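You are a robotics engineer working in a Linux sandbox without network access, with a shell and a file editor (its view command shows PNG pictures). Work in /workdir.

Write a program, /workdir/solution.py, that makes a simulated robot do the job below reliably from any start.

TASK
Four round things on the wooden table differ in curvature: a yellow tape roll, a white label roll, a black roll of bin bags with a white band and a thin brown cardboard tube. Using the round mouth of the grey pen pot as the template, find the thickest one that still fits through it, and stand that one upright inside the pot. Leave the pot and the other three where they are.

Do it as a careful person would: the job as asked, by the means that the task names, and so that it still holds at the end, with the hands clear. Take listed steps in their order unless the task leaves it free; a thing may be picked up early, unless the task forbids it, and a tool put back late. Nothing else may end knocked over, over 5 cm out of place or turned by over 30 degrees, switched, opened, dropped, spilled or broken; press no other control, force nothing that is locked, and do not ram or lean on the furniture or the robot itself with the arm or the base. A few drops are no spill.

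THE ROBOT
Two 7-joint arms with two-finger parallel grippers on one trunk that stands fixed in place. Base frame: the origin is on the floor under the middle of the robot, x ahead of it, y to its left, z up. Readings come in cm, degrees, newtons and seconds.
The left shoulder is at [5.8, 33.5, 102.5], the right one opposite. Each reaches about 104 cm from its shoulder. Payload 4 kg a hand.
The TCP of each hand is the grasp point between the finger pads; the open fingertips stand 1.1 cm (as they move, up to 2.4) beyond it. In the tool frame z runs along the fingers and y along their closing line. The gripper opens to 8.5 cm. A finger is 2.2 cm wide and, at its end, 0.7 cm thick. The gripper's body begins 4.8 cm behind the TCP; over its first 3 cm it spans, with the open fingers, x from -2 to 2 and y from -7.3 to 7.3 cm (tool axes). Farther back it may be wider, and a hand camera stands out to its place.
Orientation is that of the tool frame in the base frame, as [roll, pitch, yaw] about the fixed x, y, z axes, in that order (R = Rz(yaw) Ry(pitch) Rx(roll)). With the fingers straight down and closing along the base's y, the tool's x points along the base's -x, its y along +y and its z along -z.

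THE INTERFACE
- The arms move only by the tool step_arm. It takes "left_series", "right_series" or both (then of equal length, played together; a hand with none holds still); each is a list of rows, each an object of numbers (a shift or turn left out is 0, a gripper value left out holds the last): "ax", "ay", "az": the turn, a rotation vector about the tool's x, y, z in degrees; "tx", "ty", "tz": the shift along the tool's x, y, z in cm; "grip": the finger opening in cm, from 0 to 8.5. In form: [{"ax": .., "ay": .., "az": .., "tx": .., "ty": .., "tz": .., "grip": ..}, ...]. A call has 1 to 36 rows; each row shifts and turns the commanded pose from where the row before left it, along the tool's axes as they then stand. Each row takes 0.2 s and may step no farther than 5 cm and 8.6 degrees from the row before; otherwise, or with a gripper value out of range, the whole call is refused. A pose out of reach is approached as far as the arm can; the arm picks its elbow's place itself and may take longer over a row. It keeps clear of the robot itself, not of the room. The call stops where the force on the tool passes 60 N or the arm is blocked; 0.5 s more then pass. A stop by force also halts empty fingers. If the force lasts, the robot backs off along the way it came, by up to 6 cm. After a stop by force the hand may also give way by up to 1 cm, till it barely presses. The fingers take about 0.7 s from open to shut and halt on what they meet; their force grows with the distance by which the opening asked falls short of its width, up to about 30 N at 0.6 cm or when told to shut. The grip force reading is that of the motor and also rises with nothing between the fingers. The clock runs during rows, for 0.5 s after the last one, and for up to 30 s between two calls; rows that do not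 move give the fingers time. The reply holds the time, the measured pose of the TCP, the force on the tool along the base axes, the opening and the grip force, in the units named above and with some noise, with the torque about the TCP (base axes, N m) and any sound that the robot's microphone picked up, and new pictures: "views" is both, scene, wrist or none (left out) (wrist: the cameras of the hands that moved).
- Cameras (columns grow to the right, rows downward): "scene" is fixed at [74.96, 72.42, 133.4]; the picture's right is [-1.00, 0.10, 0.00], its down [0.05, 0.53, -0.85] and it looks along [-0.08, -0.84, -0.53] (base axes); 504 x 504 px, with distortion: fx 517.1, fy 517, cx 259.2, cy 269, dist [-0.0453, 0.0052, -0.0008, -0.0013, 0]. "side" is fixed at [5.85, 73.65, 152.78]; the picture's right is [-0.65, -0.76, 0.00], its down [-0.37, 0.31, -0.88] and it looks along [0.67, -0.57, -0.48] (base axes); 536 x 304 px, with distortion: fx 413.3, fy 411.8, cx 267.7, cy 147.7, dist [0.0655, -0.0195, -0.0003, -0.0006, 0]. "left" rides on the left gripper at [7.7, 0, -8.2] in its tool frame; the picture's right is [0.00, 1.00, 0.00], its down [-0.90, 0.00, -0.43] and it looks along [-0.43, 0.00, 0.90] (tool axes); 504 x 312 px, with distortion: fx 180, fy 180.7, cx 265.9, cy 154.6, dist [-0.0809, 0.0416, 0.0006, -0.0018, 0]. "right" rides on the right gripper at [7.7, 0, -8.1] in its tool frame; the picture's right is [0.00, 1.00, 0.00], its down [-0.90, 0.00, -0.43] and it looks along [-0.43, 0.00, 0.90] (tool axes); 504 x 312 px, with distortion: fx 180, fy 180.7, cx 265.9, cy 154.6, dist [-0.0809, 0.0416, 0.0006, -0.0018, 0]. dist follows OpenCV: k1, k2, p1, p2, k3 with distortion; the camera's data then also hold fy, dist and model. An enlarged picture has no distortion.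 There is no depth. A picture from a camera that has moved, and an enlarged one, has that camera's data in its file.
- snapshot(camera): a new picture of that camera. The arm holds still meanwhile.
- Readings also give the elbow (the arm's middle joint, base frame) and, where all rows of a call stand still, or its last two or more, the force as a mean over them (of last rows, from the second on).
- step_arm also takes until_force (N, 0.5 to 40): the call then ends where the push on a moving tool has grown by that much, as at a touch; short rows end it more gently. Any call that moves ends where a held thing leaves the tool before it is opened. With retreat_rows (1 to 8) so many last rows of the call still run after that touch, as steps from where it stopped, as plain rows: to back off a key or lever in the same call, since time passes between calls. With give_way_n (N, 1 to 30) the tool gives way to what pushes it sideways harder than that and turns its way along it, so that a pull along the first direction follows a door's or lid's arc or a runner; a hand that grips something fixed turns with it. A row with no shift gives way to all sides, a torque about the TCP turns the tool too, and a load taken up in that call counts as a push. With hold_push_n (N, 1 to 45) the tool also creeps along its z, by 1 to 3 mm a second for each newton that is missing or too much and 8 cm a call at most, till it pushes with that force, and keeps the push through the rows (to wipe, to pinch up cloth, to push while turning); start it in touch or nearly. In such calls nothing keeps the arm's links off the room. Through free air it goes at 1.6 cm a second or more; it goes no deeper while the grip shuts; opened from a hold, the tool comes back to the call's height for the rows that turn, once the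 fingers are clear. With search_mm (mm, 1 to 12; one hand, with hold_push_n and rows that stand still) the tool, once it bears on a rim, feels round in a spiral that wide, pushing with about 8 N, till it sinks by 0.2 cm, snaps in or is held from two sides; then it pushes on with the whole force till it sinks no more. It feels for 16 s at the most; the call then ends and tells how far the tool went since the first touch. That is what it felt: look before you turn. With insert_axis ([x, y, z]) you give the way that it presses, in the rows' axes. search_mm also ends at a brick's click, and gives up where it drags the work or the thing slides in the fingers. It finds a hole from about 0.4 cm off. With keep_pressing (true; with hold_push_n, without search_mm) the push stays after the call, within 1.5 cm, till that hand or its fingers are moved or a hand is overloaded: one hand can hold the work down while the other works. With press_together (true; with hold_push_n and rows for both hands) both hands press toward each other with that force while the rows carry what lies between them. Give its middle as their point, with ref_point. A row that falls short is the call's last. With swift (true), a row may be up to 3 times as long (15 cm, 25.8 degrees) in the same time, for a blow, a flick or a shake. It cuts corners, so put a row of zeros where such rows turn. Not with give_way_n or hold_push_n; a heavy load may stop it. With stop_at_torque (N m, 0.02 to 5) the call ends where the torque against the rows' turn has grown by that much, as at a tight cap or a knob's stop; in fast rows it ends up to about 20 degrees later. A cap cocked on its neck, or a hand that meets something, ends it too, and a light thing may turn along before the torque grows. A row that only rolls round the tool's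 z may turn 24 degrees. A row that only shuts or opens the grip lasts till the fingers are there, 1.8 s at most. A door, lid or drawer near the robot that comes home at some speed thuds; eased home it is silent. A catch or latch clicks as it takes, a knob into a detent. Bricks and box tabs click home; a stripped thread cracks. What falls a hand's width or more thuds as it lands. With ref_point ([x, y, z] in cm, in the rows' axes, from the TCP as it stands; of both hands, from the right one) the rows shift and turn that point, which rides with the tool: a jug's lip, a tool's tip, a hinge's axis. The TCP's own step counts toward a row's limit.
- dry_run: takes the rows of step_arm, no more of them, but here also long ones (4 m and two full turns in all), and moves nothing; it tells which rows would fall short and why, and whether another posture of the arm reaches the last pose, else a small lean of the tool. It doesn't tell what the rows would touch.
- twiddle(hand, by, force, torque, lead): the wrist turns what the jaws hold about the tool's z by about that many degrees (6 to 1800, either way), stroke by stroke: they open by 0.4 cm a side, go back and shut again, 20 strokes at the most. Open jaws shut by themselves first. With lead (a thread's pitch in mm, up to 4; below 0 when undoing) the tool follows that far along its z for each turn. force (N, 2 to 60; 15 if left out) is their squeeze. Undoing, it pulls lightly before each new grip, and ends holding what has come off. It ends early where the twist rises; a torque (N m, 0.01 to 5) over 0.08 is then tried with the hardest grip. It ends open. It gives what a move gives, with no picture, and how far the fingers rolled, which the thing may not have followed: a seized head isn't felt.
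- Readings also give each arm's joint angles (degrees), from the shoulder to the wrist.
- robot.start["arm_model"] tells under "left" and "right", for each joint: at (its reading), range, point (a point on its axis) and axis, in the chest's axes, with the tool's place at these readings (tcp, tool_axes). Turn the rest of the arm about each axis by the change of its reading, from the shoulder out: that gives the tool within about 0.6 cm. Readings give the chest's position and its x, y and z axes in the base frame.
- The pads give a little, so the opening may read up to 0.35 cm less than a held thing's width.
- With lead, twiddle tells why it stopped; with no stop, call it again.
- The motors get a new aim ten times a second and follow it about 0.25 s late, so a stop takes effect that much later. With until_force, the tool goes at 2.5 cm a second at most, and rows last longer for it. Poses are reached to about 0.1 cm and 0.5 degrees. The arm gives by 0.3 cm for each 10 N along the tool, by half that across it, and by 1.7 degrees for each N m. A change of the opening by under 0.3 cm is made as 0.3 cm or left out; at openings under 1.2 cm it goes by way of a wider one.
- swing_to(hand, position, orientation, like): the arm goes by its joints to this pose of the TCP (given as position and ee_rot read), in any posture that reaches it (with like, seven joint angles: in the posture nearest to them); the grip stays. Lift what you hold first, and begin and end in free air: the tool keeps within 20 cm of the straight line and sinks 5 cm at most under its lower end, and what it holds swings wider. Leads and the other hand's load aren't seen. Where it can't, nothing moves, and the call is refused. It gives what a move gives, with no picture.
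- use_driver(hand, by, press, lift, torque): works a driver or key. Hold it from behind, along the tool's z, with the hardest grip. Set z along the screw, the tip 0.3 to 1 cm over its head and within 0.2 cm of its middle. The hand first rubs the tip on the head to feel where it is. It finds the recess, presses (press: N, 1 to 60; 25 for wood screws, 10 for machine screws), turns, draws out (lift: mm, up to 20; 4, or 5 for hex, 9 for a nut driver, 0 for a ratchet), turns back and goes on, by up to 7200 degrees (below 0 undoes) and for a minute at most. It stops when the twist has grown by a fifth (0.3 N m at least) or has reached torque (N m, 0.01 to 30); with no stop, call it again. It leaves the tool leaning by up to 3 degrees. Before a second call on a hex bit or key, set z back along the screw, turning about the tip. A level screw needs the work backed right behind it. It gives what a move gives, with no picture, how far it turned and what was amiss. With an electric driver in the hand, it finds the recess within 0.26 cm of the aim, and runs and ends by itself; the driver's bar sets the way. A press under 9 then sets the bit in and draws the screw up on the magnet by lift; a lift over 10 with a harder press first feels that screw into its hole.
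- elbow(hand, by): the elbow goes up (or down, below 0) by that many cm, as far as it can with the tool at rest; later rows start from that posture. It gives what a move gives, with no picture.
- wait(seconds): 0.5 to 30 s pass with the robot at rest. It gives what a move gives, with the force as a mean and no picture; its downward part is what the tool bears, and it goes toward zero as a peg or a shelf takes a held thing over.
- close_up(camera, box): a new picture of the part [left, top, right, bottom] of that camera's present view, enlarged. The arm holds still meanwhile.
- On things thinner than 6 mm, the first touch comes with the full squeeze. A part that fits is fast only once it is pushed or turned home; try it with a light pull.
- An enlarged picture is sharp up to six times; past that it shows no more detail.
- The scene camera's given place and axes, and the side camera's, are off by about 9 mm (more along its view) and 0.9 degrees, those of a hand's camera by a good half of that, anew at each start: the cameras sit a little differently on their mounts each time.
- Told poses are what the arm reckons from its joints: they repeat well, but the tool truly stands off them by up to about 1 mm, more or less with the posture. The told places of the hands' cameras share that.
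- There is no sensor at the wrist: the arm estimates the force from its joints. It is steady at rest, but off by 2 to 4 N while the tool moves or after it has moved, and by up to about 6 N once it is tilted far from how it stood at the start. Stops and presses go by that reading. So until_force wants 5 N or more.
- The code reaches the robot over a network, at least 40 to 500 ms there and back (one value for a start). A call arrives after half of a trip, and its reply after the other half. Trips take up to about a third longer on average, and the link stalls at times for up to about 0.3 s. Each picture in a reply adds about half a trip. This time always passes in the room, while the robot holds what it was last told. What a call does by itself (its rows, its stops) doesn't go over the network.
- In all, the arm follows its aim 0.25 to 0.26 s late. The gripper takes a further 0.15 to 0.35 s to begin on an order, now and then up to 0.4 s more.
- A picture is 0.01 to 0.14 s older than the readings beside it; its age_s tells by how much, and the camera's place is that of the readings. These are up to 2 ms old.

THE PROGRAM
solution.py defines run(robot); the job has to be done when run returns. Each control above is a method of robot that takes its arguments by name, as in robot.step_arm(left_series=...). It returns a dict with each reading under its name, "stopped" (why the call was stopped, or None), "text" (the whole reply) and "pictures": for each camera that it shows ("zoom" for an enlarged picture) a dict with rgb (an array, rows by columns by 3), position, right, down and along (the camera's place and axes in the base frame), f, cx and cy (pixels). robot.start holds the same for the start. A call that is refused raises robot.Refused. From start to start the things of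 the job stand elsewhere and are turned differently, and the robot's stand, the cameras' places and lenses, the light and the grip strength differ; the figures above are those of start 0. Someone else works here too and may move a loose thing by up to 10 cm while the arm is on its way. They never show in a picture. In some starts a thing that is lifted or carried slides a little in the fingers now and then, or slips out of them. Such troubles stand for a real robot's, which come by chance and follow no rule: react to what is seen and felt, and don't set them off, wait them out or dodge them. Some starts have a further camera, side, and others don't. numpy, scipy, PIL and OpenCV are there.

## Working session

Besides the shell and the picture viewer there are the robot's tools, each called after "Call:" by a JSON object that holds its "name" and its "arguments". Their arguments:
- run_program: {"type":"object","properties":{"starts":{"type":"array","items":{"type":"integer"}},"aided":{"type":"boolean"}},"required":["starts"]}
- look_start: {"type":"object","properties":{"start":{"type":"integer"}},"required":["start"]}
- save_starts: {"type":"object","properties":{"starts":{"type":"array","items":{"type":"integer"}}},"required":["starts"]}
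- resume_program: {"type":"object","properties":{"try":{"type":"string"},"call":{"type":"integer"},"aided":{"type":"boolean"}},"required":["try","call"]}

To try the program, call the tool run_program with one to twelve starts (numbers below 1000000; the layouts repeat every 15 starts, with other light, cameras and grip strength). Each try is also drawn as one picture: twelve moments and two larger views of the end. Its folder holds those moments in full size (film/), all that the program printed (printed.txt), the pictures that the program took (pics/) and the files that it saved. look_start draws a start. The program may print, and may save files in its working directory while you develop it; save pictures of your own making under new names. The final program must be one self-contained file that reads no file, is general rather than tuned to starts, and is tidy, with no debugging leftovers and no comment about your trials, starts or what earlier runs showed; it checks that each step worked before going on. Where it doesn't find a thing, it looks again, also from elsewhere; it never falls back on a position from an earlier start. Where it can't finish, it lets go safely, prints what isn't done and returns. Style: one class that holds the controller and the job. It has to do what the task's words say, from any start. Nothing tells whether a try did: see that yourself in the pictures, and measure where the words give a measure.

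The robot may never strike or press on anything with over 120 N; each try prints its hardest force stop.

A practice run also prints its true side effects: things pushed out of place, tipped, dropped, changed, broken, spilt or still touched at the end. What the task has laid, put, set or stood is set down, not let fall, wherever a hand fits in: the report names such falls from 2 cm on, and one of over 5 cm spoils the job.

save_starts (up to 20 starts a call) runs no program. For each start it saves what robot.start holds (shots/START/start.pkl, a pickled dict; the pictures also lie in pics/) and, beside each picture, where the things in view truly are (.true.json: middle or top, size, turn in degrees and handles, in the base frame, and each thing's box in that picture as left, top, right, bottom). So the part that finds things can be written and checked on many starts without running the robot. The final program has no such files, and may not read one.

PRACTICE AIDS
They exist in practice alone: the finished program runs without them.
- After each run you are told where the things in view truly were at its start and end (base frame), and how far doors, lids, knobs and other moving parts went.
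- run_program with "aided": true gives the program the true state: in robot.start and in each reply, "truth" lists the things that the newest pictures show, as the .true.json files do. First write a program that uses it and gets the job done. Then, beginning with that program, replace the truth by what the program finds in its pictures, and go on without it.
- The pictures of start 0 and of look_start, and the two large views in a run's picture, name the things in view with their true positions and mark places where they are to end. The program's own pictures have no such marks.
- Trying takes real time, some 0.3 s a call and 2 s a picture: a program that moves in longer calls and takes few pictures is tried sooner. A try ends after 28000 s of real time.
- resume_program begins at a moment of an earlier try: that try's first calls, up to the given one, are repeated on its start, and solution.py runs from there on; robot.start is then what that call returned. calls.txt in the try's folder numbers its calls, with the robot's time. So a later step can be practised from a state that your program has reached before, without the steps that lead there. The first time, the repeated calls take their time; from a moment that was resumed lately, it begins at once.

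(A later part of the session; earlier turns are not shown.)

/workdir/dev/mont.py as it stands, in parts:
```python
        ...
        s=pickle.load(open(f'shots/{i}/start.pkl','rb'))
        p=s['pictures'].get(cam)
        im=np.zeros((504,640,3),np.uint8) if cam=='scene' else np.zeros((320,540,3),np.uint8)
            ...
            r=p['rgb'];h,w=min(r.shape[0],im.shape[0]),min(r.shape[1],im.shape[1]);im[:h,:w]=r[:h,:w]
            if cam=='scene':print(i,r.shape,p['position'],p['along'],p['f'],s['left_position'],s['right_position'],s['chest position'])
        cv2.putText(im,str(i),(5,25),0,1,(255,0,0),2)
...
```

View /workdir/runs/002_start0/film.png

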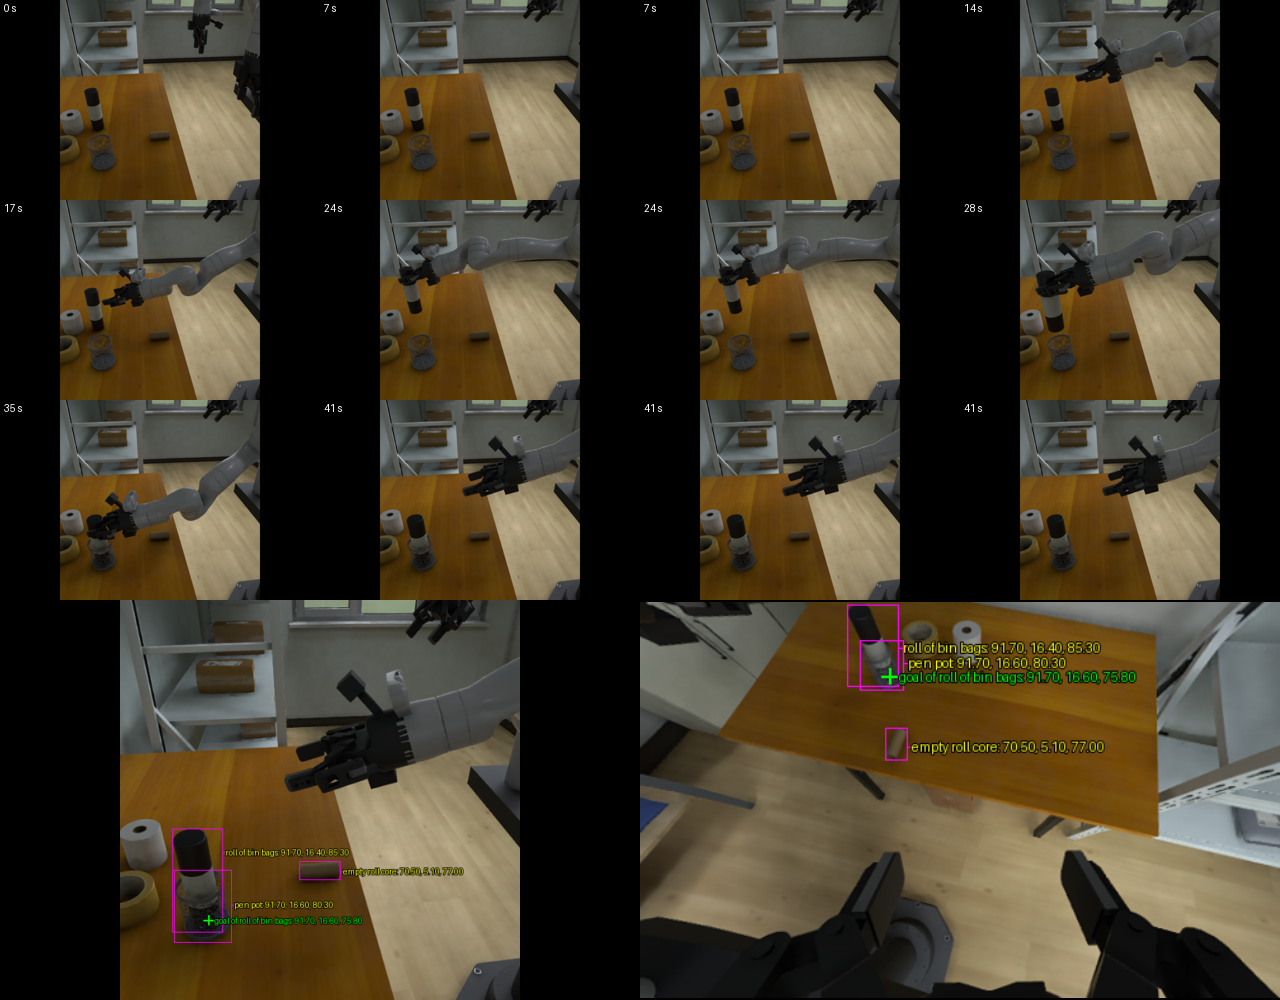

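```bash
cd /workdir; cat > dev/tile.py <<'E'
import sys,cv2,numpy as np
def tile(ims,cols,out,scale=1.0,labels=None):
    ims=[cv2.resize(i,None,fx=scale,fy=scale,interpolation=cv2.INTER_AREA) if scale!=1 else i.copy() for i in ims]
    H=max(i.shape[0] for i in ims);W=max(i.shape[1] for i in ims)
    rows=(len(ims)+cols-1)//cols
    o=np.zeros((rows*H,cols*W,3),np.uint8)
    for k,i in enumerate(ims):
        if labels: cv2.putText(i,str(labels[k]),(3,14),0,0.5,(0,255,255),1)
        o[k//cols*H:k//cols*H+i.shape[0],k%cols*W:k%cols*W+i.shape[1]]=i
    cv2.imwrite(out,o)
if __name__=='__main__':
    fs=sys.argv[3:]
    tile([cv2.imread(f) for f in fs],int(sys.argv[1]),'dev/t.png',float(sys.argv[2]),[f[-26:] for f in fs])
E
cd runs/002_start0/pics; P=$PWD; cd /workdir; python3 dev/tile.py 3 1 $P/003_left.png $P/003_right.png $P/004_zoom.png $P/005_zoom.png $P/006_left.png $P/008_left.png $P/009_left.png $P/011_left.png $P/012_left.png; grep -n "stopped in\|commanded" runs/002_start0/printed.txt | cut -c1-250
```

```text
97:lift left t 24.3 err [ 0.01  0.01 -5.72] 3.23 stopped in row 7 (left hand): the arm was blocked; the commanded pose is now the measured one [31.7, 71.0, 39.7, 35.4, -76.7, 18.6, 43.1] [40.29, 12.61, 115.81] [-0.2, 0.5, -4.1] 5.13
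118:down left t 35.4 err [ 0.07 -0.1   0.8 ] 0.16 stopped in row 16 (left hand): the force on the tool changed by as much as was asked; the commanded pose now lies on the row's line, as far along as the tool got [34.9, 67.7, 49.6, 77.4, -154.1, 33.5,
146:stopped in row 16 (left hand): the force on the tool changed by as much as was asked; the commanded pose now lies on the row's line, as far along as the tool got
```

View /workdir/dev/t.png

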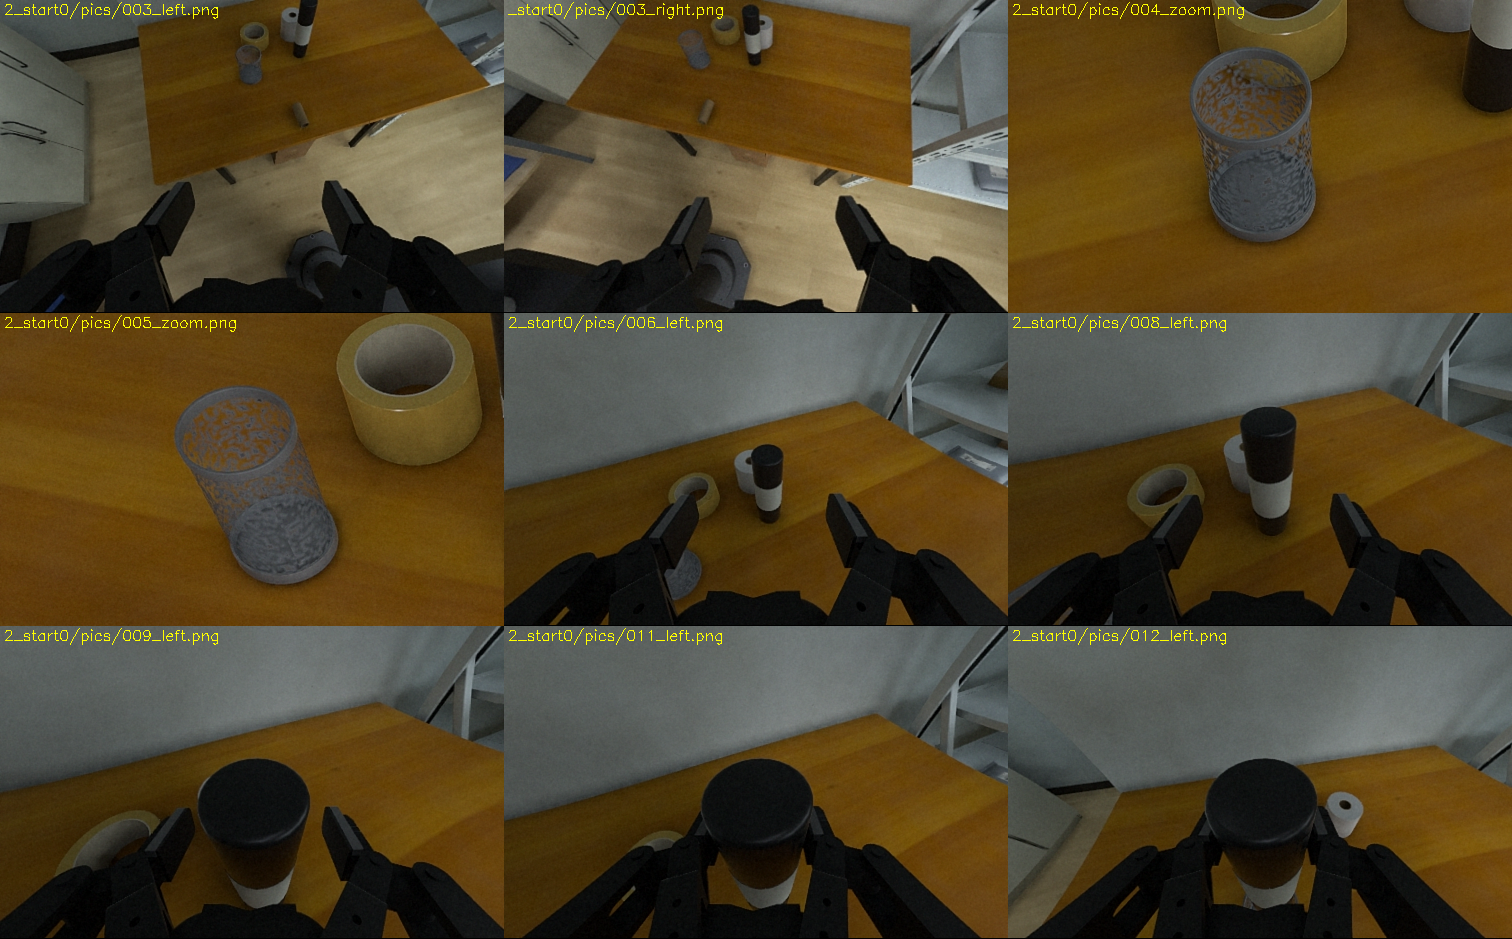

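```bash
cd /workdir; cat > solution.py <<'E'
import numpy as np, pickle, itertools
from scipy.spatial.transform import Rotation as Rot

def frame(heading, pitch, camera_up=True):
    h, p = np.radians([heading, pitch])
    z = np.array([np.cos(h)*np.cos(p), np.sin(h)*np.cos(p), -np.sin(p)])
    x = np.array([np.cos(h)*np.sin(p), np.sin(h)*np.sin(p), np.cos(p)]) * (1 if camera_up else -1)
    return np.column_stack([x, np.cross(z, x), z])
SH = {'left': np.array([5.8, 33.5, 102.5]), 'right': np.array([5.8, -33.5, 102.5])}
UP, FORE, HAND = 42.08, 31.43, 30.95
def wrap(a): return (a+180) % 360-180
def posture(hand, p, R, bend=-1):
    w = p-HAND*R[:, 2]-SH[hand]; d = np.linalg.norm(w)
    if not 20 < d < UP+FORE: return None
    az = np.degrees(np.arctan2(w[1], w[0]))
    j4 = 180-np.degrees(np.arccos((UP**2+FORE**2-d*d)/(2*UP*FORE)))
    j2 = np.degrees(np.arccos(w[2]/d)-np.arccos((UP**2+d*d-FORE**2)/(2*UP*d)))
    M = Rot.from_euler('ZY', [az, j2+j4], degrees=True).as_matrix().T @ R @ np.diag([-1, -1, 1])
    a, b, c = Rot.from_matrix(M).as_euler('ZYZ', degrees=True)
    if bend < 0: a, b, c = a+180, -b, c+180
    s = 1 if hand == 'left' else -1
    return wrap(np.array([-s*az, j2, 0, j4, s*a, b, s*c]))
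def ease(hand, p, R):
    q = posture(hand, p, R)
    if q is None: return -100
    return min(q[3]-20, 140-q[3], -q[5]-10, 112+q[5], (120-abs(q[4]))*0.7, 165-abs(q[6]), q[1]-5)

class Job:
    def __init__(s, robot):
        s.robot = robot; s.last = robot.start; s.truth = {}; s.log = []
        s.note(robot.start, 'start')
    def note(s, r, tag=''):
        s.last = {**s.last, **r}
        for t in r.get('truth') or []:
            if 'centre' in t or t['name'] not in s.truth or 'centre' not in s.truth[t['name']]:
                old = s.truth.get(t['name'])
                if old and 'centre' in old and (np.abs(np.subtract(old['centre'], t['centre'])).max() > 0.3 or old['tilt'] != t['tilt']): print('    CHANGE', tag, t['name'], t['centre'], t['tilt'], t['yaw'])
                s.truth[t['name']] = t
        s.log.append((tag, r))
        return r
    def pose(s, h):
        return np.array(s.last[h+'_position']), Rot.from_euler('xyz', s.last[h+'_ee_rot'], degrees=True).as_matrix()
    def rows(s, a, b, n):
        rv = Rot.from_matrix(a[1].T @ b[1]).as_rotvec()
        u = np.linspace(0, 1, n+1); u = 0.5*u + 0.5*(3*u*u-2*u**3)
        out = []
        for i in range(n):
            R = a[1] @ Rot.from_rotvec(rv*u[i]).as_matrix()
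            t = R.T @ (b[0]-a[0]) * (u[i+1]-u[i]); w = np.degrees(rv)*(u[i+1]-u[i])
            out.append(dict(tx=t[0], ty=t[1], tz=t[2], ax=w[0], ay=w[1], az=w[2]))
        return [{k: float(v) for k, v in r.items()} for r in out]+[{'tx': 0.}]
    def report(s, tag, h, g, r):
        a = s.pose(h)
        print(tag, h, 't', r['t'], 'err', np.round(a[0]-g[0], 2), round(np.degrees(Rot.from_matrix(a[1].T@g[1]).magnitude()), 2), r['stopped'], r[h+'_joint angles'], r[h+'_contact_force'], r[h+'_width'], [(k, v) for k, v in r.items() if 'sound' in k or 'hear' in k])
    def move(s, goals, step=3.5, tag='', **kw):
        n = 2
        for h, g in goals.items():
            a = s.pose(h)
            n = max(n, int(np.ceil(1.25*np.linalg.norm(g[0]-a[0])/step)), int(np.ceil(1.25*np.degrees(Rot.from_matrix(a[1].T@g[1]).magnitude())/6)))
        n = min(n, 35)
        r = s.note(s.robot.step_arm(**{h+'_series': s.rows(s.pose(h), g, n) for h, g in goals.items()}, **kw), tag)
        for h, g in goals.items(): s.report(tag, h, g, r)
        if r['stopped'] and 'as much as was asked' not in r['stopped']: print(r['text'])
        return r
    def zoom(s, cam, pic, P, half, tag):
        d = np.array(P)-pic['position']; z = d@pic['along']
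        x, y = d@pic['right']/z, d@pic['down']/z; r2 = x*x+y*y; k = 1+pic['dist'][0]*r2+pic['dist'][1]*r2*r2
        u = pic['cx']+pic['f']*x*k; v = pic['cy']+pic['f']*y*k; k = half*pic['f']/z
        H, W = pic['rgb'].shape[:2]
        try:
            s.note(s.robot.close_up(camera=cam, box=[int(max(0, u-k)), int(max(0, v-k)), int(min(W, u+k)), int(min(H, v+k))]), tag)
        except s.robot.Refused as e:
            print('refused', e)
    def where(s, n):
        t = s.truth[n]
        return np.array(t['centre'] if 'centre' in t else t['top'][:2]+[80.3])
    def run(s):
        s.move({h: (np.array([s.pose(h)[0][0], s.pose(h)[0][1], 112.]), s.pose(h)[1]) for h in SH}, tag='up')
        r = s.move({h: (np.array([56., np.sign(SH[h][1])*32, 116]), frame(-np.sign(SH[h][1])*25, 62, False)) for h in SH}, tag='survey', views='both')
        pics = r['pictures']
        for h in SH:
            for n in ('pen pot', 'roll of bin bags', 'empty roll core'):
                s.zoom(h, pics[h], s.where(n), 13 if 'bags' in n else 9, 'zoom '+n)
            c = s.where('empty roll core'); a = np.radians(s.truth['empty roll core']['yaw']+90)
            s.zoom(h, pics[h], [c[0]+37.3, c[1]+37*np.sin(a)-2, 79], 12, 'zoom back')
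        roll, pot = s.where('roll of bin bags'), s.where('pen pot')
        def at(q, z, heading, pitch, back=0):
            a = np.radians(heading)
            return np.array([q[0]-back*np.cos(a), q[1]-back*np.sin(a), z]), frame(heading, pitch)
        best = None
        for h in SH:
            for pitch in (10, 15, 20, 25, 30):
                sc = []
                for q in (roll, pot):
                    d = q-SH[h]; rad = np.degrees(np.arctan2(d[1], d[0]))
                    sc.append(max((min(30, *(ease(h, *at(q, z, rad+o, pitch, b)) for z, b in ((91, 0), (104, 0), (93, 10), (108, 14))))-0.05*abs(o), rad+o) for o in range(-75, 76, 15)))
                c = (min(sc)[0]+0.05*pitch, h, pitch, sc[0][1], sc[1][1])
                if best is None or c > best: best = c
        print('plan', best)
        _, h, pitch, hr, hp = best
        o = 'left' if h == 'right' else 'right'
        s.move({o: (np.array([48., np.sign(SH[o][1])*42, 120]), frame(-np.sign(SH[o][1])*35, 58, False))}, tag='park', views='wrist')
        g = at(roll, 108, hr, pitch, 14); like = posture(h, *g); print('like', like)
        r = s.note(s.robot.swing_to(hand=h, position=g[0].tolist(), orientation=Rot.from_matrix(g[1]).as_euler('xyz', degrees=True).tolist(), like=like.tolist()), 'swing'); s.report('swing', h, g, r)
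        s.note(s.robot.snapshot(camera=h), 'above'); roll = s.where('roll of bin bags')
        s.move({h: at(roll, 93, hr, pitch, 10)}, tag='pre', views='wrist'); roll = s.where('roll of bin bags')
        print(s.robot.dry_run(**{h+'_series': s.rows(s.pose(h), at(roll, 91, hr, pitch, -25), 12)}))
        s.move({h: at(roll, 91, hr, pitch)}, step=2, tag='in', views='wrist')
        r = s.note(s.robot.step_arm(**{h+'_series': [dict(grip=0.)]}, views='wrist'), 'grip'); print('grip', r[h+'_width'], r[h+'_grip_force'])
        def lost():
            if s.last[h+'_width'] > 4: return False
            print('LOST')
            for i in range(3):
                s.note(s.robot.wait(seconds=1)); s.note(s.robot.snapshot(camera=o), 'lost')
            return True
        s.move({h: at(roll, 104, hr, pitch)}, step=2.5, tag='lift', views='both')
        if lost(): return
        pot = s.where('pen pot')
        s.move({h: at(pot, 104, hp, pitch)}, step=2.5, tag='carry', views='both')
        if lost(): return
        r = s.note(s.robot.snapshot(camera=o), 'observer')
        pot = s.where('pen pot')
        s.zoom(o, r['pictures'][o], pot+[0, 0, 10], 16, 'zoom over')
        s.move({h: at(pot, 103.5, hp, pitch)}, tag='align')
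        r = s.move({h: at(pot, 90.5, hp, pitch)}, step=1, tag='down', until_force=6, views='wrist')
        if lost(): return
        r = s.note(s.robot.step_arm(**{h+'_series': [dict(grip=8.5)]}), 'open')
        s.move({h: at(pot, 93, hp, pitch, 10)}, step=2, tag='back', views='wrist')
        s.move({h: at(pot, 108, hp, pitch, 14)}, tag='away', views='both')

def run(robot):
    j = Job(robot)
    try: j.run()
    finally: pickle.dump(j.log, open('log.pkl', 'wb'))
E
```

```text
(no output)
```

Call:
{"name": "run_program", "arguments": {"starts": [0,1,2,3,4,5], "aided": true}}

```text
start 0: the program ran to its end; ended at 44 s after 26 calls; force stops 0; side effects: none; picture: runs/003_start0/film.png
truly, at the start (base frame, cm): roll of bin bags middle [97.1, -4.0, 84.9], turned 26.0 degrees; pen pot top [91.7, 16.6, 75.8], turned 88.0 degrees; empty roll core middle [70.5, 5.1, 77.0], turned -88.0 degrees
truly, at the end (base frame, cm): roll of bin bags middle [91.9, 16.6, 85.3], turned 51.0 degrees; pen pot top [91.7, 16.6, 75.8], turned 88.0 degrees; pen pot middle [91.7, 16.6, 80.3], turned 88.0 degrees; empty roll core middle [70.5, 5.1, 77.0], turned -88.0 degrees; packing tape roll middle [107.3, 11.1, 77.8], turned -88.0 degrees; label roll middle [107.7, -3.9, 79.4], turned -88.0 degrees
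}, {'name': 'label roll', 'centre': [107.7, -3.9, 79.4], 'size': [8.2, 8.2, 8.0], 'yaw': -88.0, 'tilt': 0, 'foot_top_z': [75.4, 83.4]}, {'name': 'packing tape roll', 'centre': [107.3, 11.1, 77.8], 'size': [10.8, 10.8, 4.8], 'yaw': -88.0, 'tilt': 0, 'foot_top_z': [75.4, 80.2]}], 'pictures': {}}
in left t 21.0 err [-0.06  0.04  0.05] 0.45 None [29.4, 78.7, 2.9, 38.2, -56.2, -25.6, 46.4] [-0.5, 3.2, -4.0] 8.53 []
grip 5.16 30.0
    CHANGE lift roll of bin bags [96.4, -3.7, 89.4] 5 25.0
lift left t 26.1 err [-0.3   0.08 -8.45] 4.81 stopped in row 8 (left hand): the arm was blocked; the commanded pose is now the measured one [28.7, 73.0, 0.9, 38.4, -75.5, -21.1, 69.8] [-1.4, 3.7, -6.7] 5.16 []
t: 26.1
left_position: [96.8, -3.92, 95.55]
left_ee_rot: [-173.3, -75.4, -14.0]
left_contact_force: [-1.4, 3.7, -6.7]
left_ft_torque: [-0.02, -0.39, -0.56]
left_width: 5.16
left_grip_force: 29.8
left_joint angles: [28.7, 73.0, 0.9, 38.4, -75.5, -21.1, 69.8]
left_elbow: [41.6, 14.18, 114.8]
right_position: [47.91, -41.93, 120.06]
right_ee_rot: [-179.7, 31.8, -145.1]
right_contact_force: [0.5, 1.0, 0.0]
right_ft_torque: [-0.29, -0.12, -0.14]
right_width: 8.53
right_grip_force: 0.1
right_joint angles: [-68.7, 58.2, -135.0, 82.4, 57.4, 100.1, 175.2]
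right_elbow: [17.39, -66.72, 124.99]
left joints allow a turn about the tool's z of: [110.0, -320.0]
chest position: [0.0, 0.0, 102.47]
chest axes: [[1.0, 0.0, 0.0], [0.0, 1.0, 0.0], [0.0, 0.0, 1.0]]
stops so far: 1
stopped in row 8 (left hand): the arm was blocked; the commanded pose is now the measured one
    CHANGE carry roll of bin bags [91.9, 16.6, 97.9] 0 52.0
carry left t 29.6 err [ 0.09 -0.07  0.01] 0.39 None [27.5, 57.7, 6.1, 62.5, -76.4, -42.7, 56.2] [-1.3, 1.8, -4.2] 5.16 []
    CHANGE align roll of bin bags [91.8, 16.6, 97.3] 0 51.0
align left t 31.6 err [-0.02  0.02 -0.01] 0.36 None [27.4, 57.5, 6.2, 63.6, -75.1, -42.0, 54.2] [-0.3, 2.1, -3.2] 5.16 []
    CHANGE down roll of bin bags [91.9, 16.6, 85.3] 0 51.0
down left t 37.7 err [0.08 0.03 0.95] 0.37 stopped in row 18 (left hand): the force on the tool changed by as much as was asked; the commanded pose now lies on the row's line, as far along as the tool got [28.2, 68.7, 8.2, 63.5, -66.6, -45.4, 39.4] [-3.2, 1.4, -2.6] 5.16 []
back left t 41.5 err [-0.03  0.01  0.05] 0.22 None [35.9, 60.4, 7.4, 82.3, -65.7, -54.6, 30.9] [-2.9, 3.6, -1.0] 8.53 []
away left t 43.6 err [ 0.1   0.01 -0.03] 0.25 None [38.8, 43.3, 6.4, 85.6, -76.3, -52.4, 48.7] [-1.0, 4.7, -2.4] 8.53 []

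start 1: the program ran to its end; ended at 39 s after 24 calls; force stops 0; side effects: none; picture: runs/003_start1/film.png
truly, at the start (base frame, cm): roll of bin bags middle [68.8, 31.9, 84.9], turned -42.0 degrees; pen pot top [82.0, -11.3, 75.8], turned 46.0 degrees; empty roll core middle [70.2, 4.0, 77.0], turned -88.0 degrees; pen pot middle [82.0, -11.3, 80.3], turned 46.0 degrees
truly, at the end (base frame, cm): roll of bin bags middle [68.8, 32.0, 84.9], turned -42.0 degrees; pen pot top [82.0, -11.3, 75.8], turned 46.0 degrees; empty roll core middle [70.2, 4.0, 77.0], turned -88.0 degrees
] [-0.2, 0.1, 1.3] 8.53 []
like [ 23.02898676  47.18228097   0.          77.14950677  76.38913317
 -54.0640501  -54.58496853]
swing right t 23.2 err [-0.03 -0.   -0.01] 0.3 None [21.1, 46.8, -2.6, 77.8, 77.9, -53.3, -53.9] [-1.7, 3.4, -1.9] 8.53 []
pre right t 25.7 err [0.01 0.09 0.  ] 0.29 None [23.6, 63.5, -4.1, 73.9, 67.4, -54.0, -37.7] [-0.6, 0.8, -1.4] 8.53 []
{'stopped': None, 'text': 'right hand would fall short: row 7, 8, 9, 10, 11, 12 (row 7: joint 4 at its end (1 is at the shoulder); short by 1.0 cm and 0.0 degrees; no clear posture reaches the last pose from here)', 'right hand would fall short': 'row 7, 8, 9, 10, 11, 12 (row 7: joint 4 at its end (1 is at the shoulder); short by 1.0 cm and 0.0 degrees; no clear posture reaches the last pose from here)', 'truth': [{'name': 'roll of bin bags', 'centre': [68.8, 31.9, 84.9], 'size': [5.2, 5.2, 19.0], 'yaw': -42.0, 'tilt': 0, 'foot_top_z': [75.4, 94.4]}, {'name': 'pen pot', 'top': [82.0, -11.3, 75.8], 'size': [5.5, 5.5], 'yaw': 46.0}, {'name': 'empty roll core', 'centre': [70.2, 4.0, 77.0], 'size': [3.1, 3.1, 8.0], 'yaw': -88.0, 'tilt': 90, 'foot_top_z': [75.2, 78.7]}, {'name': 'pen pot', 'centre':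 [82.0, -11.3, 80.3], 'size': [8.0, 8.0, 9.8], 'yaw': 46.0, 'tilt': 0, 'foot_top_z': [75.4, 85.2]}], 'pictures': {}}
in right t 28.4 err [-0.02 -0.04  0.02] 0.27 None [30.9, 73.1, -4.0, 53.0, 70.1, -45.4, -48.6] [-1.4, 2.2, -0.3] 8.53 []
grip 5.11 30.8
lift right t 32.5 err [ 0.02 -0.02 -4.58] 0.34 stopped in row 5 (right hand): the held thing left the tool; the commanded pose is now the measured one [32.0, 65.5, -0.9, 53.2, 75.3, -44.7, -58.9] [-0.3, 2.5, -0.8] 3.31 []
t: 32.5
left_position: [47.99, 41.88, 119.98]
left_ee_rot: [-179.9, 31.9, 145.0]
left_contact_force: [0.6, 0.9, 1.9]
left_ft_torque: [-0.04, 0.0, -0.12]
left_width: 8.53
left_grip_force: 0.1
left_joint angles: [2.9, 3.2, 38.8, 84.2, -32.2, 82.9, -108.2]
left_elbow: [8.8, 33.5, 144.52]
right_position: [68.82, 31.88, 99.42]
right_ee_rot: [178.8, -79.9, 77.5]
right_contact_force: [-0.3, 2.5, -0.8]
right_ft_torque: [0.01, 0.16, -0.34]
right_width: 3.31
right_grip_force: 1.6
right_joint angles: [32.0, 65.5, -0.9, 53.2, 75.3, -44.7, -58.9]
right_elbow: [38.81, -13.19, 119.99]
right joints allow a turn about the tool's z of: [110.0, -300.0]
chest position: [0.01, -0.0, 102.48]
chest axes: [[1.0, 0.0, 0.0], [0.0, 1.0, 0.0], [0.0, 0.0, 1.0]]
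stopped in row 5 (right hand): the held thing left the tool; the commanded pose is now the measured one
LOST

start 2: the program ran to its end; ended at 52 s after 26 calls; force stops 0; side effects: none; picture: runs/003_start2/film.png
truly, at the start (base frame, cm): roll of bin bags middle [92.3, 14.1, 84.9], turned 142.0 degrees; pen pot top [74.8, -30.5, 75.8], turned -40.0 degrees; pen pot middle [74.8, -30.5, 80.3], turned -40.0 degrees; empty roll core middle [67.6, 0.7, 77.0], turned -90.0 degrees
truly, at the end (base frame, cm): roll of bin bags middle [75.0, -30.5, 85.3], turned 111.0 degrees; pen pot top [74.8, -30.5, 75.8], turned -40.0 degrees; pen pot middle [74.8, -30.5, 80.3], turned -40.0 degrees; empty roll core middle [67.6, 0.7, 77.0], turned -90.0 degrees
.8, -56.0, 33.9] [0.6, -0.3, -1.5] 8.53 []
{'stopped': None, 'text': 'left hand would fall short: row 8, 9, 10, 11, 12 (row 8: joint 4 at its end (1 is at the shoulder); short by 2.0 cm and 0.0 degrees; no clear posture reaches the last pose from here)', 'left hand would fall short': 'row 8, 9, 10, 11, 12 (row 8: joint 4 at its end (1 is at the shoulder); short by 2.0 cm and 0.0 degrees; no clear posture reaches the last pose from here)', 'truth': [{'name': 'roll of bin bags', 'centre': [92.3, 14.1, 84.9], 'size': [5.2, 5.2, 19.0], 'yaw': 142.0, 'tilt': 0, 'foot_top_z': [75.4, 94.4]}, {'name': 'pen pot', 'top': [74.8, -30.5, 75.8], 'size': [5.5, 5.5], 'yaw': -40.0}, {'name': 'empty roll core', 'centre': [67.6, 0.7, 77.0], 'size': [3.1, 3.1, 8.0], 'yaw': -90.0, 'tilt': 90, 'foot_top_z': [75.2, 78.7]}, {'name': 'packing tape roll', 'centre': [104.7, 5.5, 77.8], 'size': [10.8, 10.8, 4.8], 'yaw': -90.0, 'tilt': 0, 'foot_top_z': [75.4, 80.2]}, {'name': 'label roll', 'centre': [104.6, -9.5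, 79.4], 'size': [8.2, 8.2, 8.0], 'yaw': -90.0, 'tilt': 0, 'foot_top_z': [75.4, 83.4]}, {'name': 'pen pot', 'centre': [74.8, -30.5, 80.3], 'size': [8.0, 8.0, 9.8], 'yaw': -40.0, 'tilt': 0, 'foot_top_z': [75.4, 85.2]}], 'pictures': {}}
in left t 24.2 err [-0.04 -0.02  0.  ] 0.46 None [27.9, 70.2, 4.3, 59.8, -67.2, -46.4, 43.4] [-1.0, -1.9, 1.0] 8.53 []
grip 5.15 37.4
    CHANGE lift roll of bin bags [92.4, 14.2, 97.8] 1 141.0
lift left t 29.1 err [-0.04 -0.03 -0.06] 0.17 None [27.0, 58.9, 2.4, 59.6, -75.8, -43.6, 58.9] [0.8, -1.0, -3.7] 5.15 []
    CHANGE carry roll of bin bags [74.7, -30.4, 97.7] 1 111.0
carry left t 35.4 err [-0.23  0.06 -0.23] 0.51 None [53.3, 67.3, -6.9, 41.2, -78.7, -44.2, 74.2] [1.1, -0.7, -5.0] 5.15 []
    CHANGE align roll of bin bags [74.9, -30.5, 97.4] 0 111.0
align left t 38.1 err [-0.02  0.01  0.  ] 0.26 None [53.3, 68.0, -7.3, 39.7, -79.6, -44.6, 75.1] [-0.3, -1.7, -2.5] 5.15 []
    CHANGE down roll of bin bags [75.0, -30.5, 85.4] 0 111.0
down left t 44.5 err [ 0.09 -0.02  0.93] 0.41 stopped in row 18 (left hand): the force on the tool changed by as much as was asked; the commanded pose now lies on the row's line, as far along as the tool got [54.3, 77.9, -3.5, 39.8, -71.7, -44.9, 60.1] [-1.0, -1.1, -0.1] 5.15 []
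back left t 48.7 err [0.05 0.02 0.  ] 0.34 None [60.5, 66.5, -2.2, 65.8, -65.8, -54.6, 44.4] [1.2, -0.6, -1.7] 8.53 []
away left t 51.1 err [ 0.01 -0.04 -0.01] 0.12 None [61.9, 50.5, -5.2, 70.3, -75.7, -54.7, 59.6] [0.8, 1.2, -2.3] 8.53 []

start 3: the program ran to its end; ended at 43 s after 26 calls; force stops 0; side effects: none; picture: runs/003_start3/film.png
truly, at the start (base frame, cm): roll of bin bags middle [76.9, 20.1, 84.9], turned 173.0 degrees; pen pot top [80.4, 9.5, 75.8], turned -174.0 degrees; empty roll core middle [62.8, 3.4, 77.0], turned -85.0 degrees; pen pot middle [80.4, 9.5, 80.3], turned -174.0 degrees
truly, at the end (base frame, cm): roll of bin bags middle [80.4, 9.6, 85.3], turned 162.0 degrees; pen pot top [80.4, 9.5, 75.8], turned -174.0 degrees; pen pot middle [80.4, 9.5, 80.3], turned -174.0 degrees; empty roll core middle [62.8, 3.4, 77.0], turned -85.0 degrees; label roll middle [100.5, -3.1, 79.4], turned -85.0 degrees; packing tape roll middle [99.1, 11.8, 77.8], turned -85.0 degrees
 78.2, 65.6, -56.1, -34.8] [3.1, 2.3, -2.7] 8.53 []
{'stopped': None, 'text': 'right hand would fall short: row 8, 9, 10, 11, 12 (row 8: joint 4 at its end (1 is at the shoulder); short by 2.4 cm and 0.0 degrees; no clear posture reaches the last pose from here)', 'right hand would fall short': 'row 8, 9, 10, 11, 12 (row 8: joint 4 at its end (1 is at the shoulder); short by 2.4 cm and 0.0 degrees; no clear posture reaches the last pose from here)', 'truth': [{'name': 'roll of bin bags', 'centre': [76.9, 20.1, 84.9], 'size': [5.2, 5.2, 19.0], 'yaw': 173.0, 'tilt': 0, 'foot_top_z': [75.4, 94.4]}, {'name': 'pen pot', 'top': [80.4, 9.5, 75.8], 'size': [5.5, 5.5], 'yaw': -174.0}, {'name': 'pen pot', 'centre': [80.4, 9.5, 80.3], 'size': [8.0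, 8.0, 9.8], 'yaw': -174.0, 'tilt': 0, 'foot_top_z': [75.4, 85.2]}, {'name': 'empty roll core', 'centre': [62.8, 3.4, 77.0], 'size': [3.1, 3.1, 8.0], 'yaw': -85.0, 'tilt': 90, 'foot_top_z': [75.2, 78.7]}, {'name': 'packing tape roll', 'centre': [99.1, 11.8, 77.8], 'size': [10.8, 10.8, 4.8], 'yaw': -85.0, 'tilt': 0, 'foot_top_z': [75.4, 80.2]}, {'name': 'label roll', 'centre': [100.5, -3.1, 79.4], 'size': [8.2, 8.2, 8.0], 'yaw': -85.0, 'tilt': 0, 'foot_top_z': [75.4, 83.4]}], 'pictures': {}}
in right t 24.1 err [-0.02  0.02  0.08] 0.22 None [21.4, 71.0, -3.7, 58.3, 67.5, -47.2, -44.5] [3.0, 2.4, -3.6] 8.53 []
grip 5.16 20.6
    CHANGE lift roll of bin bags [77.0, 20.2, 97.7] 0 173.0
lift right t 28.2 err [ 0.06  0.08 -0.12] 0.11 None [22.2, 59.6, -1.9, 57.8, 77.1, -44.1, -60.7] [4.1, 3.3, -5.4] 5.16 []
    CHANGE carry roll of bin bags [80.4, 9.5, 98.0] 0 166.0
carry right t 30.2 err [ 0.   -0.02  0.1 ] 0.31 None [15.1, 55.6, 0.1, 66.3, 72.6, -47.0, -55.6] [3.2, 5.3, -4.7] 5.16 []
    CHANGE align roll of bin bags [80.5, 9.4, 97.3] 1 166.0
align right t 31.6 err [ 0.08 -0.02 -0.06] 0.4 None [15.1, 56.1, 0.0, 66.4, 72.1, -47.0, -54.3] [3.9, 3.5, -4.5] 5.16 []
    CHANGE down roll of bin bags [80.4, 9.6, 85.3] 0 162.0
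down right t 37.6 err [0.05 0.16 1.11] 0.41 stopped in row 18 (right hand): the force on the tool changed by as much as was asked; the commanded pose now lies on the row's line, as far along as the tool got [14.2, 67.3, -2.4, 67.0, 63.0, -50.3, -39.0] [4.3, 3.3, -3.0] 5.13 []
back right t 41.1 err [-0.   -0.05  0.02] 0.16 None [6.4, 59.5, -2.2, 84.6, 64.6, -59.0, -31.7] [4.8, 2.8, -3.3] 8.53 []
away right t 43.1 err [-0.08 -0.01  0.01] 0.23 None [3.7, 42.1, -0.9, 88.0, 75.0, -57.0, -48.6] [3.9, 2.8, -3.9] 8.53 []

start 4: the program ran to its end; ended at 47 s after 26 calls; force stops 0; side effects: none; picture: runs/003_start4/film.png
truly, at the start (base frame, cm): roll of bin bags middle [74.6, 34.0, 84.9], turned -80.0 degrees; pen pot top [80.3, -12.6, 75.8], turned 96.0 degrees; empty roll core middle [65.1, 1.2, 77.0], turned -87.0 degrees; pen pot middle [80.3, -12.6, 80.3], turned 96.0 degrees
truly, at the end (base frame, cm): roll of bin bags middle [80.4, -12.6, 85.3], turned -118.0 degrees; pen pot top [80.3, -12.6, 75.8], turned 96.0 degrees; pen pot middle [80.3, -12.6, 80.3], turned 96.0 degrees; empty roll core middle [65.1, 1.2, 77.0], turned -87.0 degrees
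 34.3, -95.6, 81.8, 36.8, 72.1, 175.2] [-0.7, 0.3, 2.3] 8.53 []
plan (np.float64(21.320081458277173), 'left', 10, np.float64(30.416386415983034), np.float64(-1.7488883889332456))
park right t 9.5 err [ 0.02  0.   -0.07] 0.47 None [-68.3, 59.1, -135.6, 82.4, 57.9, 100.5, 175.5] [-0.2, -0.3, 1.4] 8.53 []
like [ 35.87889625  28.49161383   0.         117.67991854 -75.55847768
 -68.61331317  33.19119964]
swing left t 19.3 err [-0.02 -0.02 -0.01] 0.3 None [36.8, 27.8, 2.2, 118.8, -74.9, -67.1, 32.5] [0.0, 2.5, 1.1] 8.53 []
pre left t 21.5 err [0.05 0.01 0.03] 0.36 None [32.4, 50.8, 3.4, 117.4, -63.6, -72.3, 9.7] [-0.4, 1.4, 1.6] 8.53 []
{'stopped': None, 'text': 'every row is in reach', 'every row is in reach': '', 'truth': [{'name': 'roll of bin bags', 'centre': [74.6, 34.0, 84.9], 'size': [5.2, 5.2, 19.0], 'yaw': -80.0, 'tilt': 0, 'foot_top_z': [75.4, 94.4]}, {'name': 'pen pot', 'top': [80.3, -12.6, 75.8], 'size': [5.5, 5.5], 'yaw': 96.0}, {'name': 'empty roll core', 'centre': [65.1, 1.2, 77.0], 'size': [3.1, 3.1, 8.0], 'yaw': -87.0, 'tilt': 90, 'foot_top_z': [75.2, 78.7]}, {'name': 'packing tape roll', 'centre': [101.8, 7.9, 77.8], 'size': [10.8, 10.8, 4.8], 'yaw': -87.0, 'tilt': 0, 'foot_top_z': [75.4, 80.2]}], 'pictures': {}}
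in left t 24.1 err [0.   0.05 0.02] 0.22 None [23.7, 55.6, 7.4, 106.1, -54.6, -63.6, 11.4] [0.5, 1.9, 1.6] 8.53 []
grip 5.15 21.1
    CHANGE lift roll of bin bags [74.7, 34.1, 97.9] 1 -80.0
lift left t 28.4 err [-0.04  0.07 -0.05] 0.46 None [24.4, 39.5, 8.4, 106.1, -60.5, -55.5, 26.8] [-0.4, 2.4, -0.8] 5.15 []
    CHANGE carry roll of bin bags [80.2, -12.6, 97.9] 1 -113.0
carry left t 34.1 err [-0.07 -0.05 -0.04] 0.52 None [44.3, 57.3, -2.5, 62.8, -72.4, -46.2, 58.2] [0.5, 1.8, -1.9] 5.15 []
    CHANGE align roll of bin bags [80.4, -12.6, 97.4] 0 -113.0
align left t 35.8 err [0.   0.02 0.02] 0.13 None [44.5, 57.8, -2.1, 63.0, -71.3, -46.6, 56.7] [1.0, 1.7, -1.6] 5.15 []
    CHANGE down roll of bin bags [80.4, -12.5, 85.3] 0 -118.0
down left t 41.5 err [0.09 0.02 1.74] 0.44 stopped in row 17 (left hand): the force on the tool changed by as much as was asked; the commanded pose now lies on the row's line, as far along as the tool got [45.5, 68.1, 0.3, 63.5, -63.0, -49.7, 42.2] [-0.9, 2.6, -0.6] 5.08 []
back left t 45.2 err [-0.09  0.01  0.06] 0.1 None [52.1, 60.3, -0.8, 82.2, -62.6, -59.3, 33.7] [1.4, 3.0, 2.8] 8.53 []
away left t 47.3 err [ 0.07  0.02 -0.04] 0.16 None [54.3, 43.4, -2.4, 85.5, -73.1, -57.2, 49.8] [0.2, 1.5, 2.0] 8.53 []

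start 5: the program ran to its end; ended at 46 s after 26 calls; force stops 0; side effects: none; picture: runs/003_start5/film.png
truly, at the start (base frame, cm): roll of bin bags middle [93.6, 31.7, 84.9], turned 121.0 degrees; pen pot top [88.5, 13.9, 75.8], turned -128.0 degrees; empty roll core middle [64.7, 5.4, 77.0], turned -85.0 degrees
truly, at the end (base frame, cm): roll of bin bags middle [88.6, 14.0, 85.3], turned 109.0 degrees; pen pot top [88.5, 13.9, 75.8], turned -128.0 degrees; pen pot middle [88.5, 13.9, 80.3], turned -128.0 degrees; empty roll core middle [64.7, 5.4, 77.0], turned -85.0 degrees; packing tape roll middle [101.1, 13.8, 77.8], turned -85.0 degrees; label roll middle [102.5, -1.1, 79.4], turned -85.0 degrees
 60.8, 4.2, 81.3, -64.8, -56.2, 32.9] [-1.2, 2.9, 5.5] 8.52 []
{'stopped': None, 'text': 'left hand would fall short: row 8, 9, 10, 11, 12 (row 8: joint 4 at its end (1 is at the shoulder); short by 1.1 cm and 0.0 degrees; no clear posture reaches the last pose from here)', 'left hand would fall short': 'row 8, 9, 10, 11, 12 (row 8: joint 4 at its end (1 is at the shoulder); short by 1.1 cm and 0.0 degrees; no clear posture reaches the last pose from here)', 'truth': [{'name': 'roll of bin bags', 'centre': [93.6, 31.7, 84.9], 'size': [5.2, 5.2, 19.0], 'yaw': 121.0, 'tilt': 0, 'foot_top_z': [75.4, 94.4]}, {'name': 'pen pot', 'top': [88.5, 13.9, 75.8], 'size': [5.5, 5.5], 'yaw': -128.0}, {'name': 'pen pot', 'centre': [88.5, 13.9, 80.3], 'size': [8.0, 8.0, 9.8], 'yaw': -128.0, 'tilt': 0, 'foot_top_z': [75.4, 85.2]}, {'name': 'packing tape roll', 'centre': [101.1, 13.8, 77.8], 'size': [10.8, 10.8, 4.8], 'yaw': -85.0, 'tilt': 0, 'foot_top_z': [75.4, 80.2]}, {'name': 'empty roll core', 'centre': [64.7, 5.4, 77.0], 'size': [3.1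, 3.1, 8.0], 'yaw': -85.0, 'tilt': 90, 'foot_top_z': [75.2, 78.7]}, {'name': 'label roll', 'centre': [102.5, -1.1, 79.4], 'size': [8.2, 8.2, 8.0], 'yaw': -85.0, 'tilt': 0, 'foot_top_z': [75.4, 83.4]}], 'pictures': {}}
in left t 24.5 err [ 0.02 -0.07  0.05] 0.15 None [16.5, 69.4, 4.3, 62.1, -65.4, -47.2, 41.3] [-1.0, 4.2, 6.2] 8.52 []
grip 5.17 28.0
    CHANGE lift roll of bin bags [93.7, 31.8, 97.8] 0 121.0
lift left t 29.0 err [ 0.09  0.02 -0.08] 0.16 None [15.7, 57.9, 2.6, 61.8, -74.6, -43.6, 57.0] [-0.1, 4.0, 1.3] 5.17 []
    CHANGE carry roll of bin bags [88.5, 13.9, 97.9] 0 109.0
carry left t 32.0 err [ 0.01 -0.01  0.  ] 0.2 None [27.6, 54.1, 0.4, 70.2, -69.7, -46.6, 51.7] [0.2, 3.9, 1.2] 5.17 []
    CHANGE align roll of bin bags [88.5, 14.0, 97.4] 0 109.0
align left t 33.7 err [0.01 0.03 0.  ] 0.13 None [27.7, 54.5, 0.5, 70.3, -69.3, -46.8, 51.0] [-0.4, 4.5, 1.4] 5.17 []
    CHANGE down roll of bin bags [88.6, 14.0, 85.3] 0 109.0
down left t 39.7 err [0.05 0.06 0.99] 0.19 stopped in row 18 (left hand): the force on the tool changed by as much as was asked; the commanded pose now lies on the row's line, as far along as the tool got [28.0, 66.0, 1.4, 70.5, -60.5, -51.5, 36.5] [-1.3, 4.5, 5.0] 5.17 []
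back left t 43.4 err [-0.01 -0.03 -0.04] 0.19 None [35.0, 58.6, 0.1, 87.7, -61.8, -61.1, 29.5] [0.8, 5.0, 3.0] 8.52 []
away left t 45.5 err [ 0.01 -0.09  0.01] 0.42 None [37.1, 41.0, -2.3, 90.7, -72.4, -58.8, 47.3] [-0.3, 4.2, 4.0] 8.52 []
```

```bash
cd /workdir; cp solution.py dev/aided1.py; cat runs/003_start0/calls.txt | tr '\n' ';'; echo; python3 - <<'E'
src=open('dev/aided1.py').read()
i=src.index('    def run(s):'); j=src.index('def run(robot):')
new='''    def run(s):
        h='left'
        p,R=s.pose(h)
        for step in (0.8,1.5):
            for k in range(1,3):
                s.move({h:(p+[0,0,6.5*k],R)},step=step,tag=f'up {step}')
            s.move({h:(p+[0,0,0.5],R)},step=1.5,tag='down')
        s.move({h:(p+[0,0,13],R)},step=1.2,tag='up 1.2 whole')
        s.move({h:(p+[0,0,0.5],R)},step=1.5,tag='down')
        s.move({h:(p+[0,0,13],R)},step=1.8,tag='up 1.8 whole')
        s.move({h:(p+[0,0,0.5],R)},step=1.5,tag='down')
        s.move({h:(p+[-4,1.5,13],R)},step=2.5,tag='up back')
        s.note(s.robot.close_up(camera='scene',box=[0,80,300,380]))

'''
open('solution.py','w').write((src[:i]+new+src[j:]).replace("print(r['text'])","pass").replace("print('    CHANGE', tag, t['name'], t['centre'], t['tilt'], t['yaw'])","pass"))
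E
```

```text
1 1.6 s step_arm;2 4.1 s step_arm;3 4.6 s close_up;4 4.8 s close_up;5 5.1 s close_up;6 5.4 s close_up;7 5.6 s close_up;8 5.9 s close_up;9 6.2 s close_up;10 6.4 s close_up;11 8.4 s step_arm;12 16.2 s swing_to;13 16.4 s snapshot;14 18.5 s step_arm;15 18.8 s dry_run;16 21.0 s step_arm;17 23.1 s step_arm;18 26.1 s step_arm;19 29.6 s step_arm;20 29.9 s snapshot;21 30.2 s close_up;22 31.6 s step_arm;23 37.7 s step_arm;24 39.2 s step_arm;25 41.5 s step_arm;26 43.6 s step_arm;
```

Call:
{"name": "resume_program", "arguments": {"try": "003_start0", "call": 17, "aided": true}}

```text
start 0: the program ran to its end; ended at 58 s after 12 calls; force stops 0; side effects: bin bags is still touched; picture: runs/004_start0/film.png
truly, at the start (base frame, cm): roll of bin bags middle [97.1, -4.0, 84.9], turned 26.0 degrees; pen pot top [91.7, 16.6, 75.8], turned 88.0 degrees; empty roll core middle [70.5, 5.1, 77.0], turned -88.0 degrees
truly, at the end (base frame, cm): roll of bin bags middle [93.0, -2.5, 98.0], turned 25.0 degrees; pen pot top [91.7, 16.6, 75.8], turned 88.0 degrees; label roll middle [107.7, -3.9, 79.4], turned -88.0 degrees; pen pot middle [91.7, 16.6, 80.3], turned 88.0 degrees; packing tape roll middle [107.3, 11.1, 77.8], turned -88.0 degrees; empty roll core middle [70.5, 5.1, 77.0], turned -88.0 degrees
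up 0.8 left t 26.8 err [-0.34  0.2  -4.64] 2.83 stopped in row 12 (left hand): the arm was blocked; the commanded pose is now the measured one [29.4, 75.3, 2.6, 39.7, -64.6, -23.2, 56.2] [-0.2, 2.8, -6.2] 5.16 []
up 0.8 left t 31.2 err [-0.02  0.03  0.13] 0.15 None [28.7, 68.0, 0.1, 37.9, -77.0, -21.9, 72.0] [-0.8, 2.5, -4.6] 5.16 []
down left t 34.3 err [ 0.06 -0.02  0.  ] 0.12 None [29.6, 78.3, 3.6, 38.3, -57.0, -25.2, 46.7] [-2.2, 3.1, -4.0] 5.16 []
up 1.5 left t 36.9 err [-0.32  0.1  -4.44] 2.56 stopped in row 7 (left hand): the arm was blocked; the commanded pose is now the measured one [29.7, 75.4, 3.3, 39.7, -64.5, -23.2, 55.4] [-2.6, 1.1, -5.5] 5.16 []
up 1.5 left t 39.9 err [-0.08 -0.05  1.12] 0.6 None [28.9, 67.5, 0.7, 37.8, -77.7, -21.7, 72.5] [-2.9, 5.1, -5.3] 5.16 []
down left t 43.2 err [ 0.03  0.03 -0.51] 0.2 None [29.8, 78.6, 4.2, 38.2, -57.2, -25.0, 46.3] [-3.9, 2.8, -0.5] 5.16 []
up 1.2 whole left t 47.4 err [-0.19  0.07 -7.21] 4.45 stopped in row 15 (left hand): the arm was blocked; the commanded pose is now the measured one [28.8, 72.2, 0.7, 37.9, -78.4, -21.5, 72.9] [-1.5, 3.4, -5.8] 5.16 []
down left t 49.2 err [-0.01 -0.01 -0.24] 0.44 None [30.1, 78.3, 5.1, 38.4, -57.8, -24.8, 46.5] [-2.5, 3.3, -3.8] 5.16 []
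up 1.8 whole left t 52.4 err [-0.25  0.12 -7.99] 4.77 stopped in row 10 (left hand): the arm was blocked; the commanded pose is now the measured one [29.1, 72.7, 1.6, 38.1, -78.3, -21.2, 71.9] [-1.8, 2.5, -4.7] 5.16 []
down left t 54.8 err [ 0.16  0.04 -0.03] 0.12 None [30.2, 78.4, 5.9, 38.0, -58.3, -24.4, 46.1] [0.2, 1.2, -6.9] 5.16 []
up back left t 57.3 err [-0.04  0.01 -0.2 ] 0.14 None [31.8, 60.7, 6.5, 55.2, -58.9, -23.8, 47.0] [-2.5, 4.3, -3.9] 5.16 []
```

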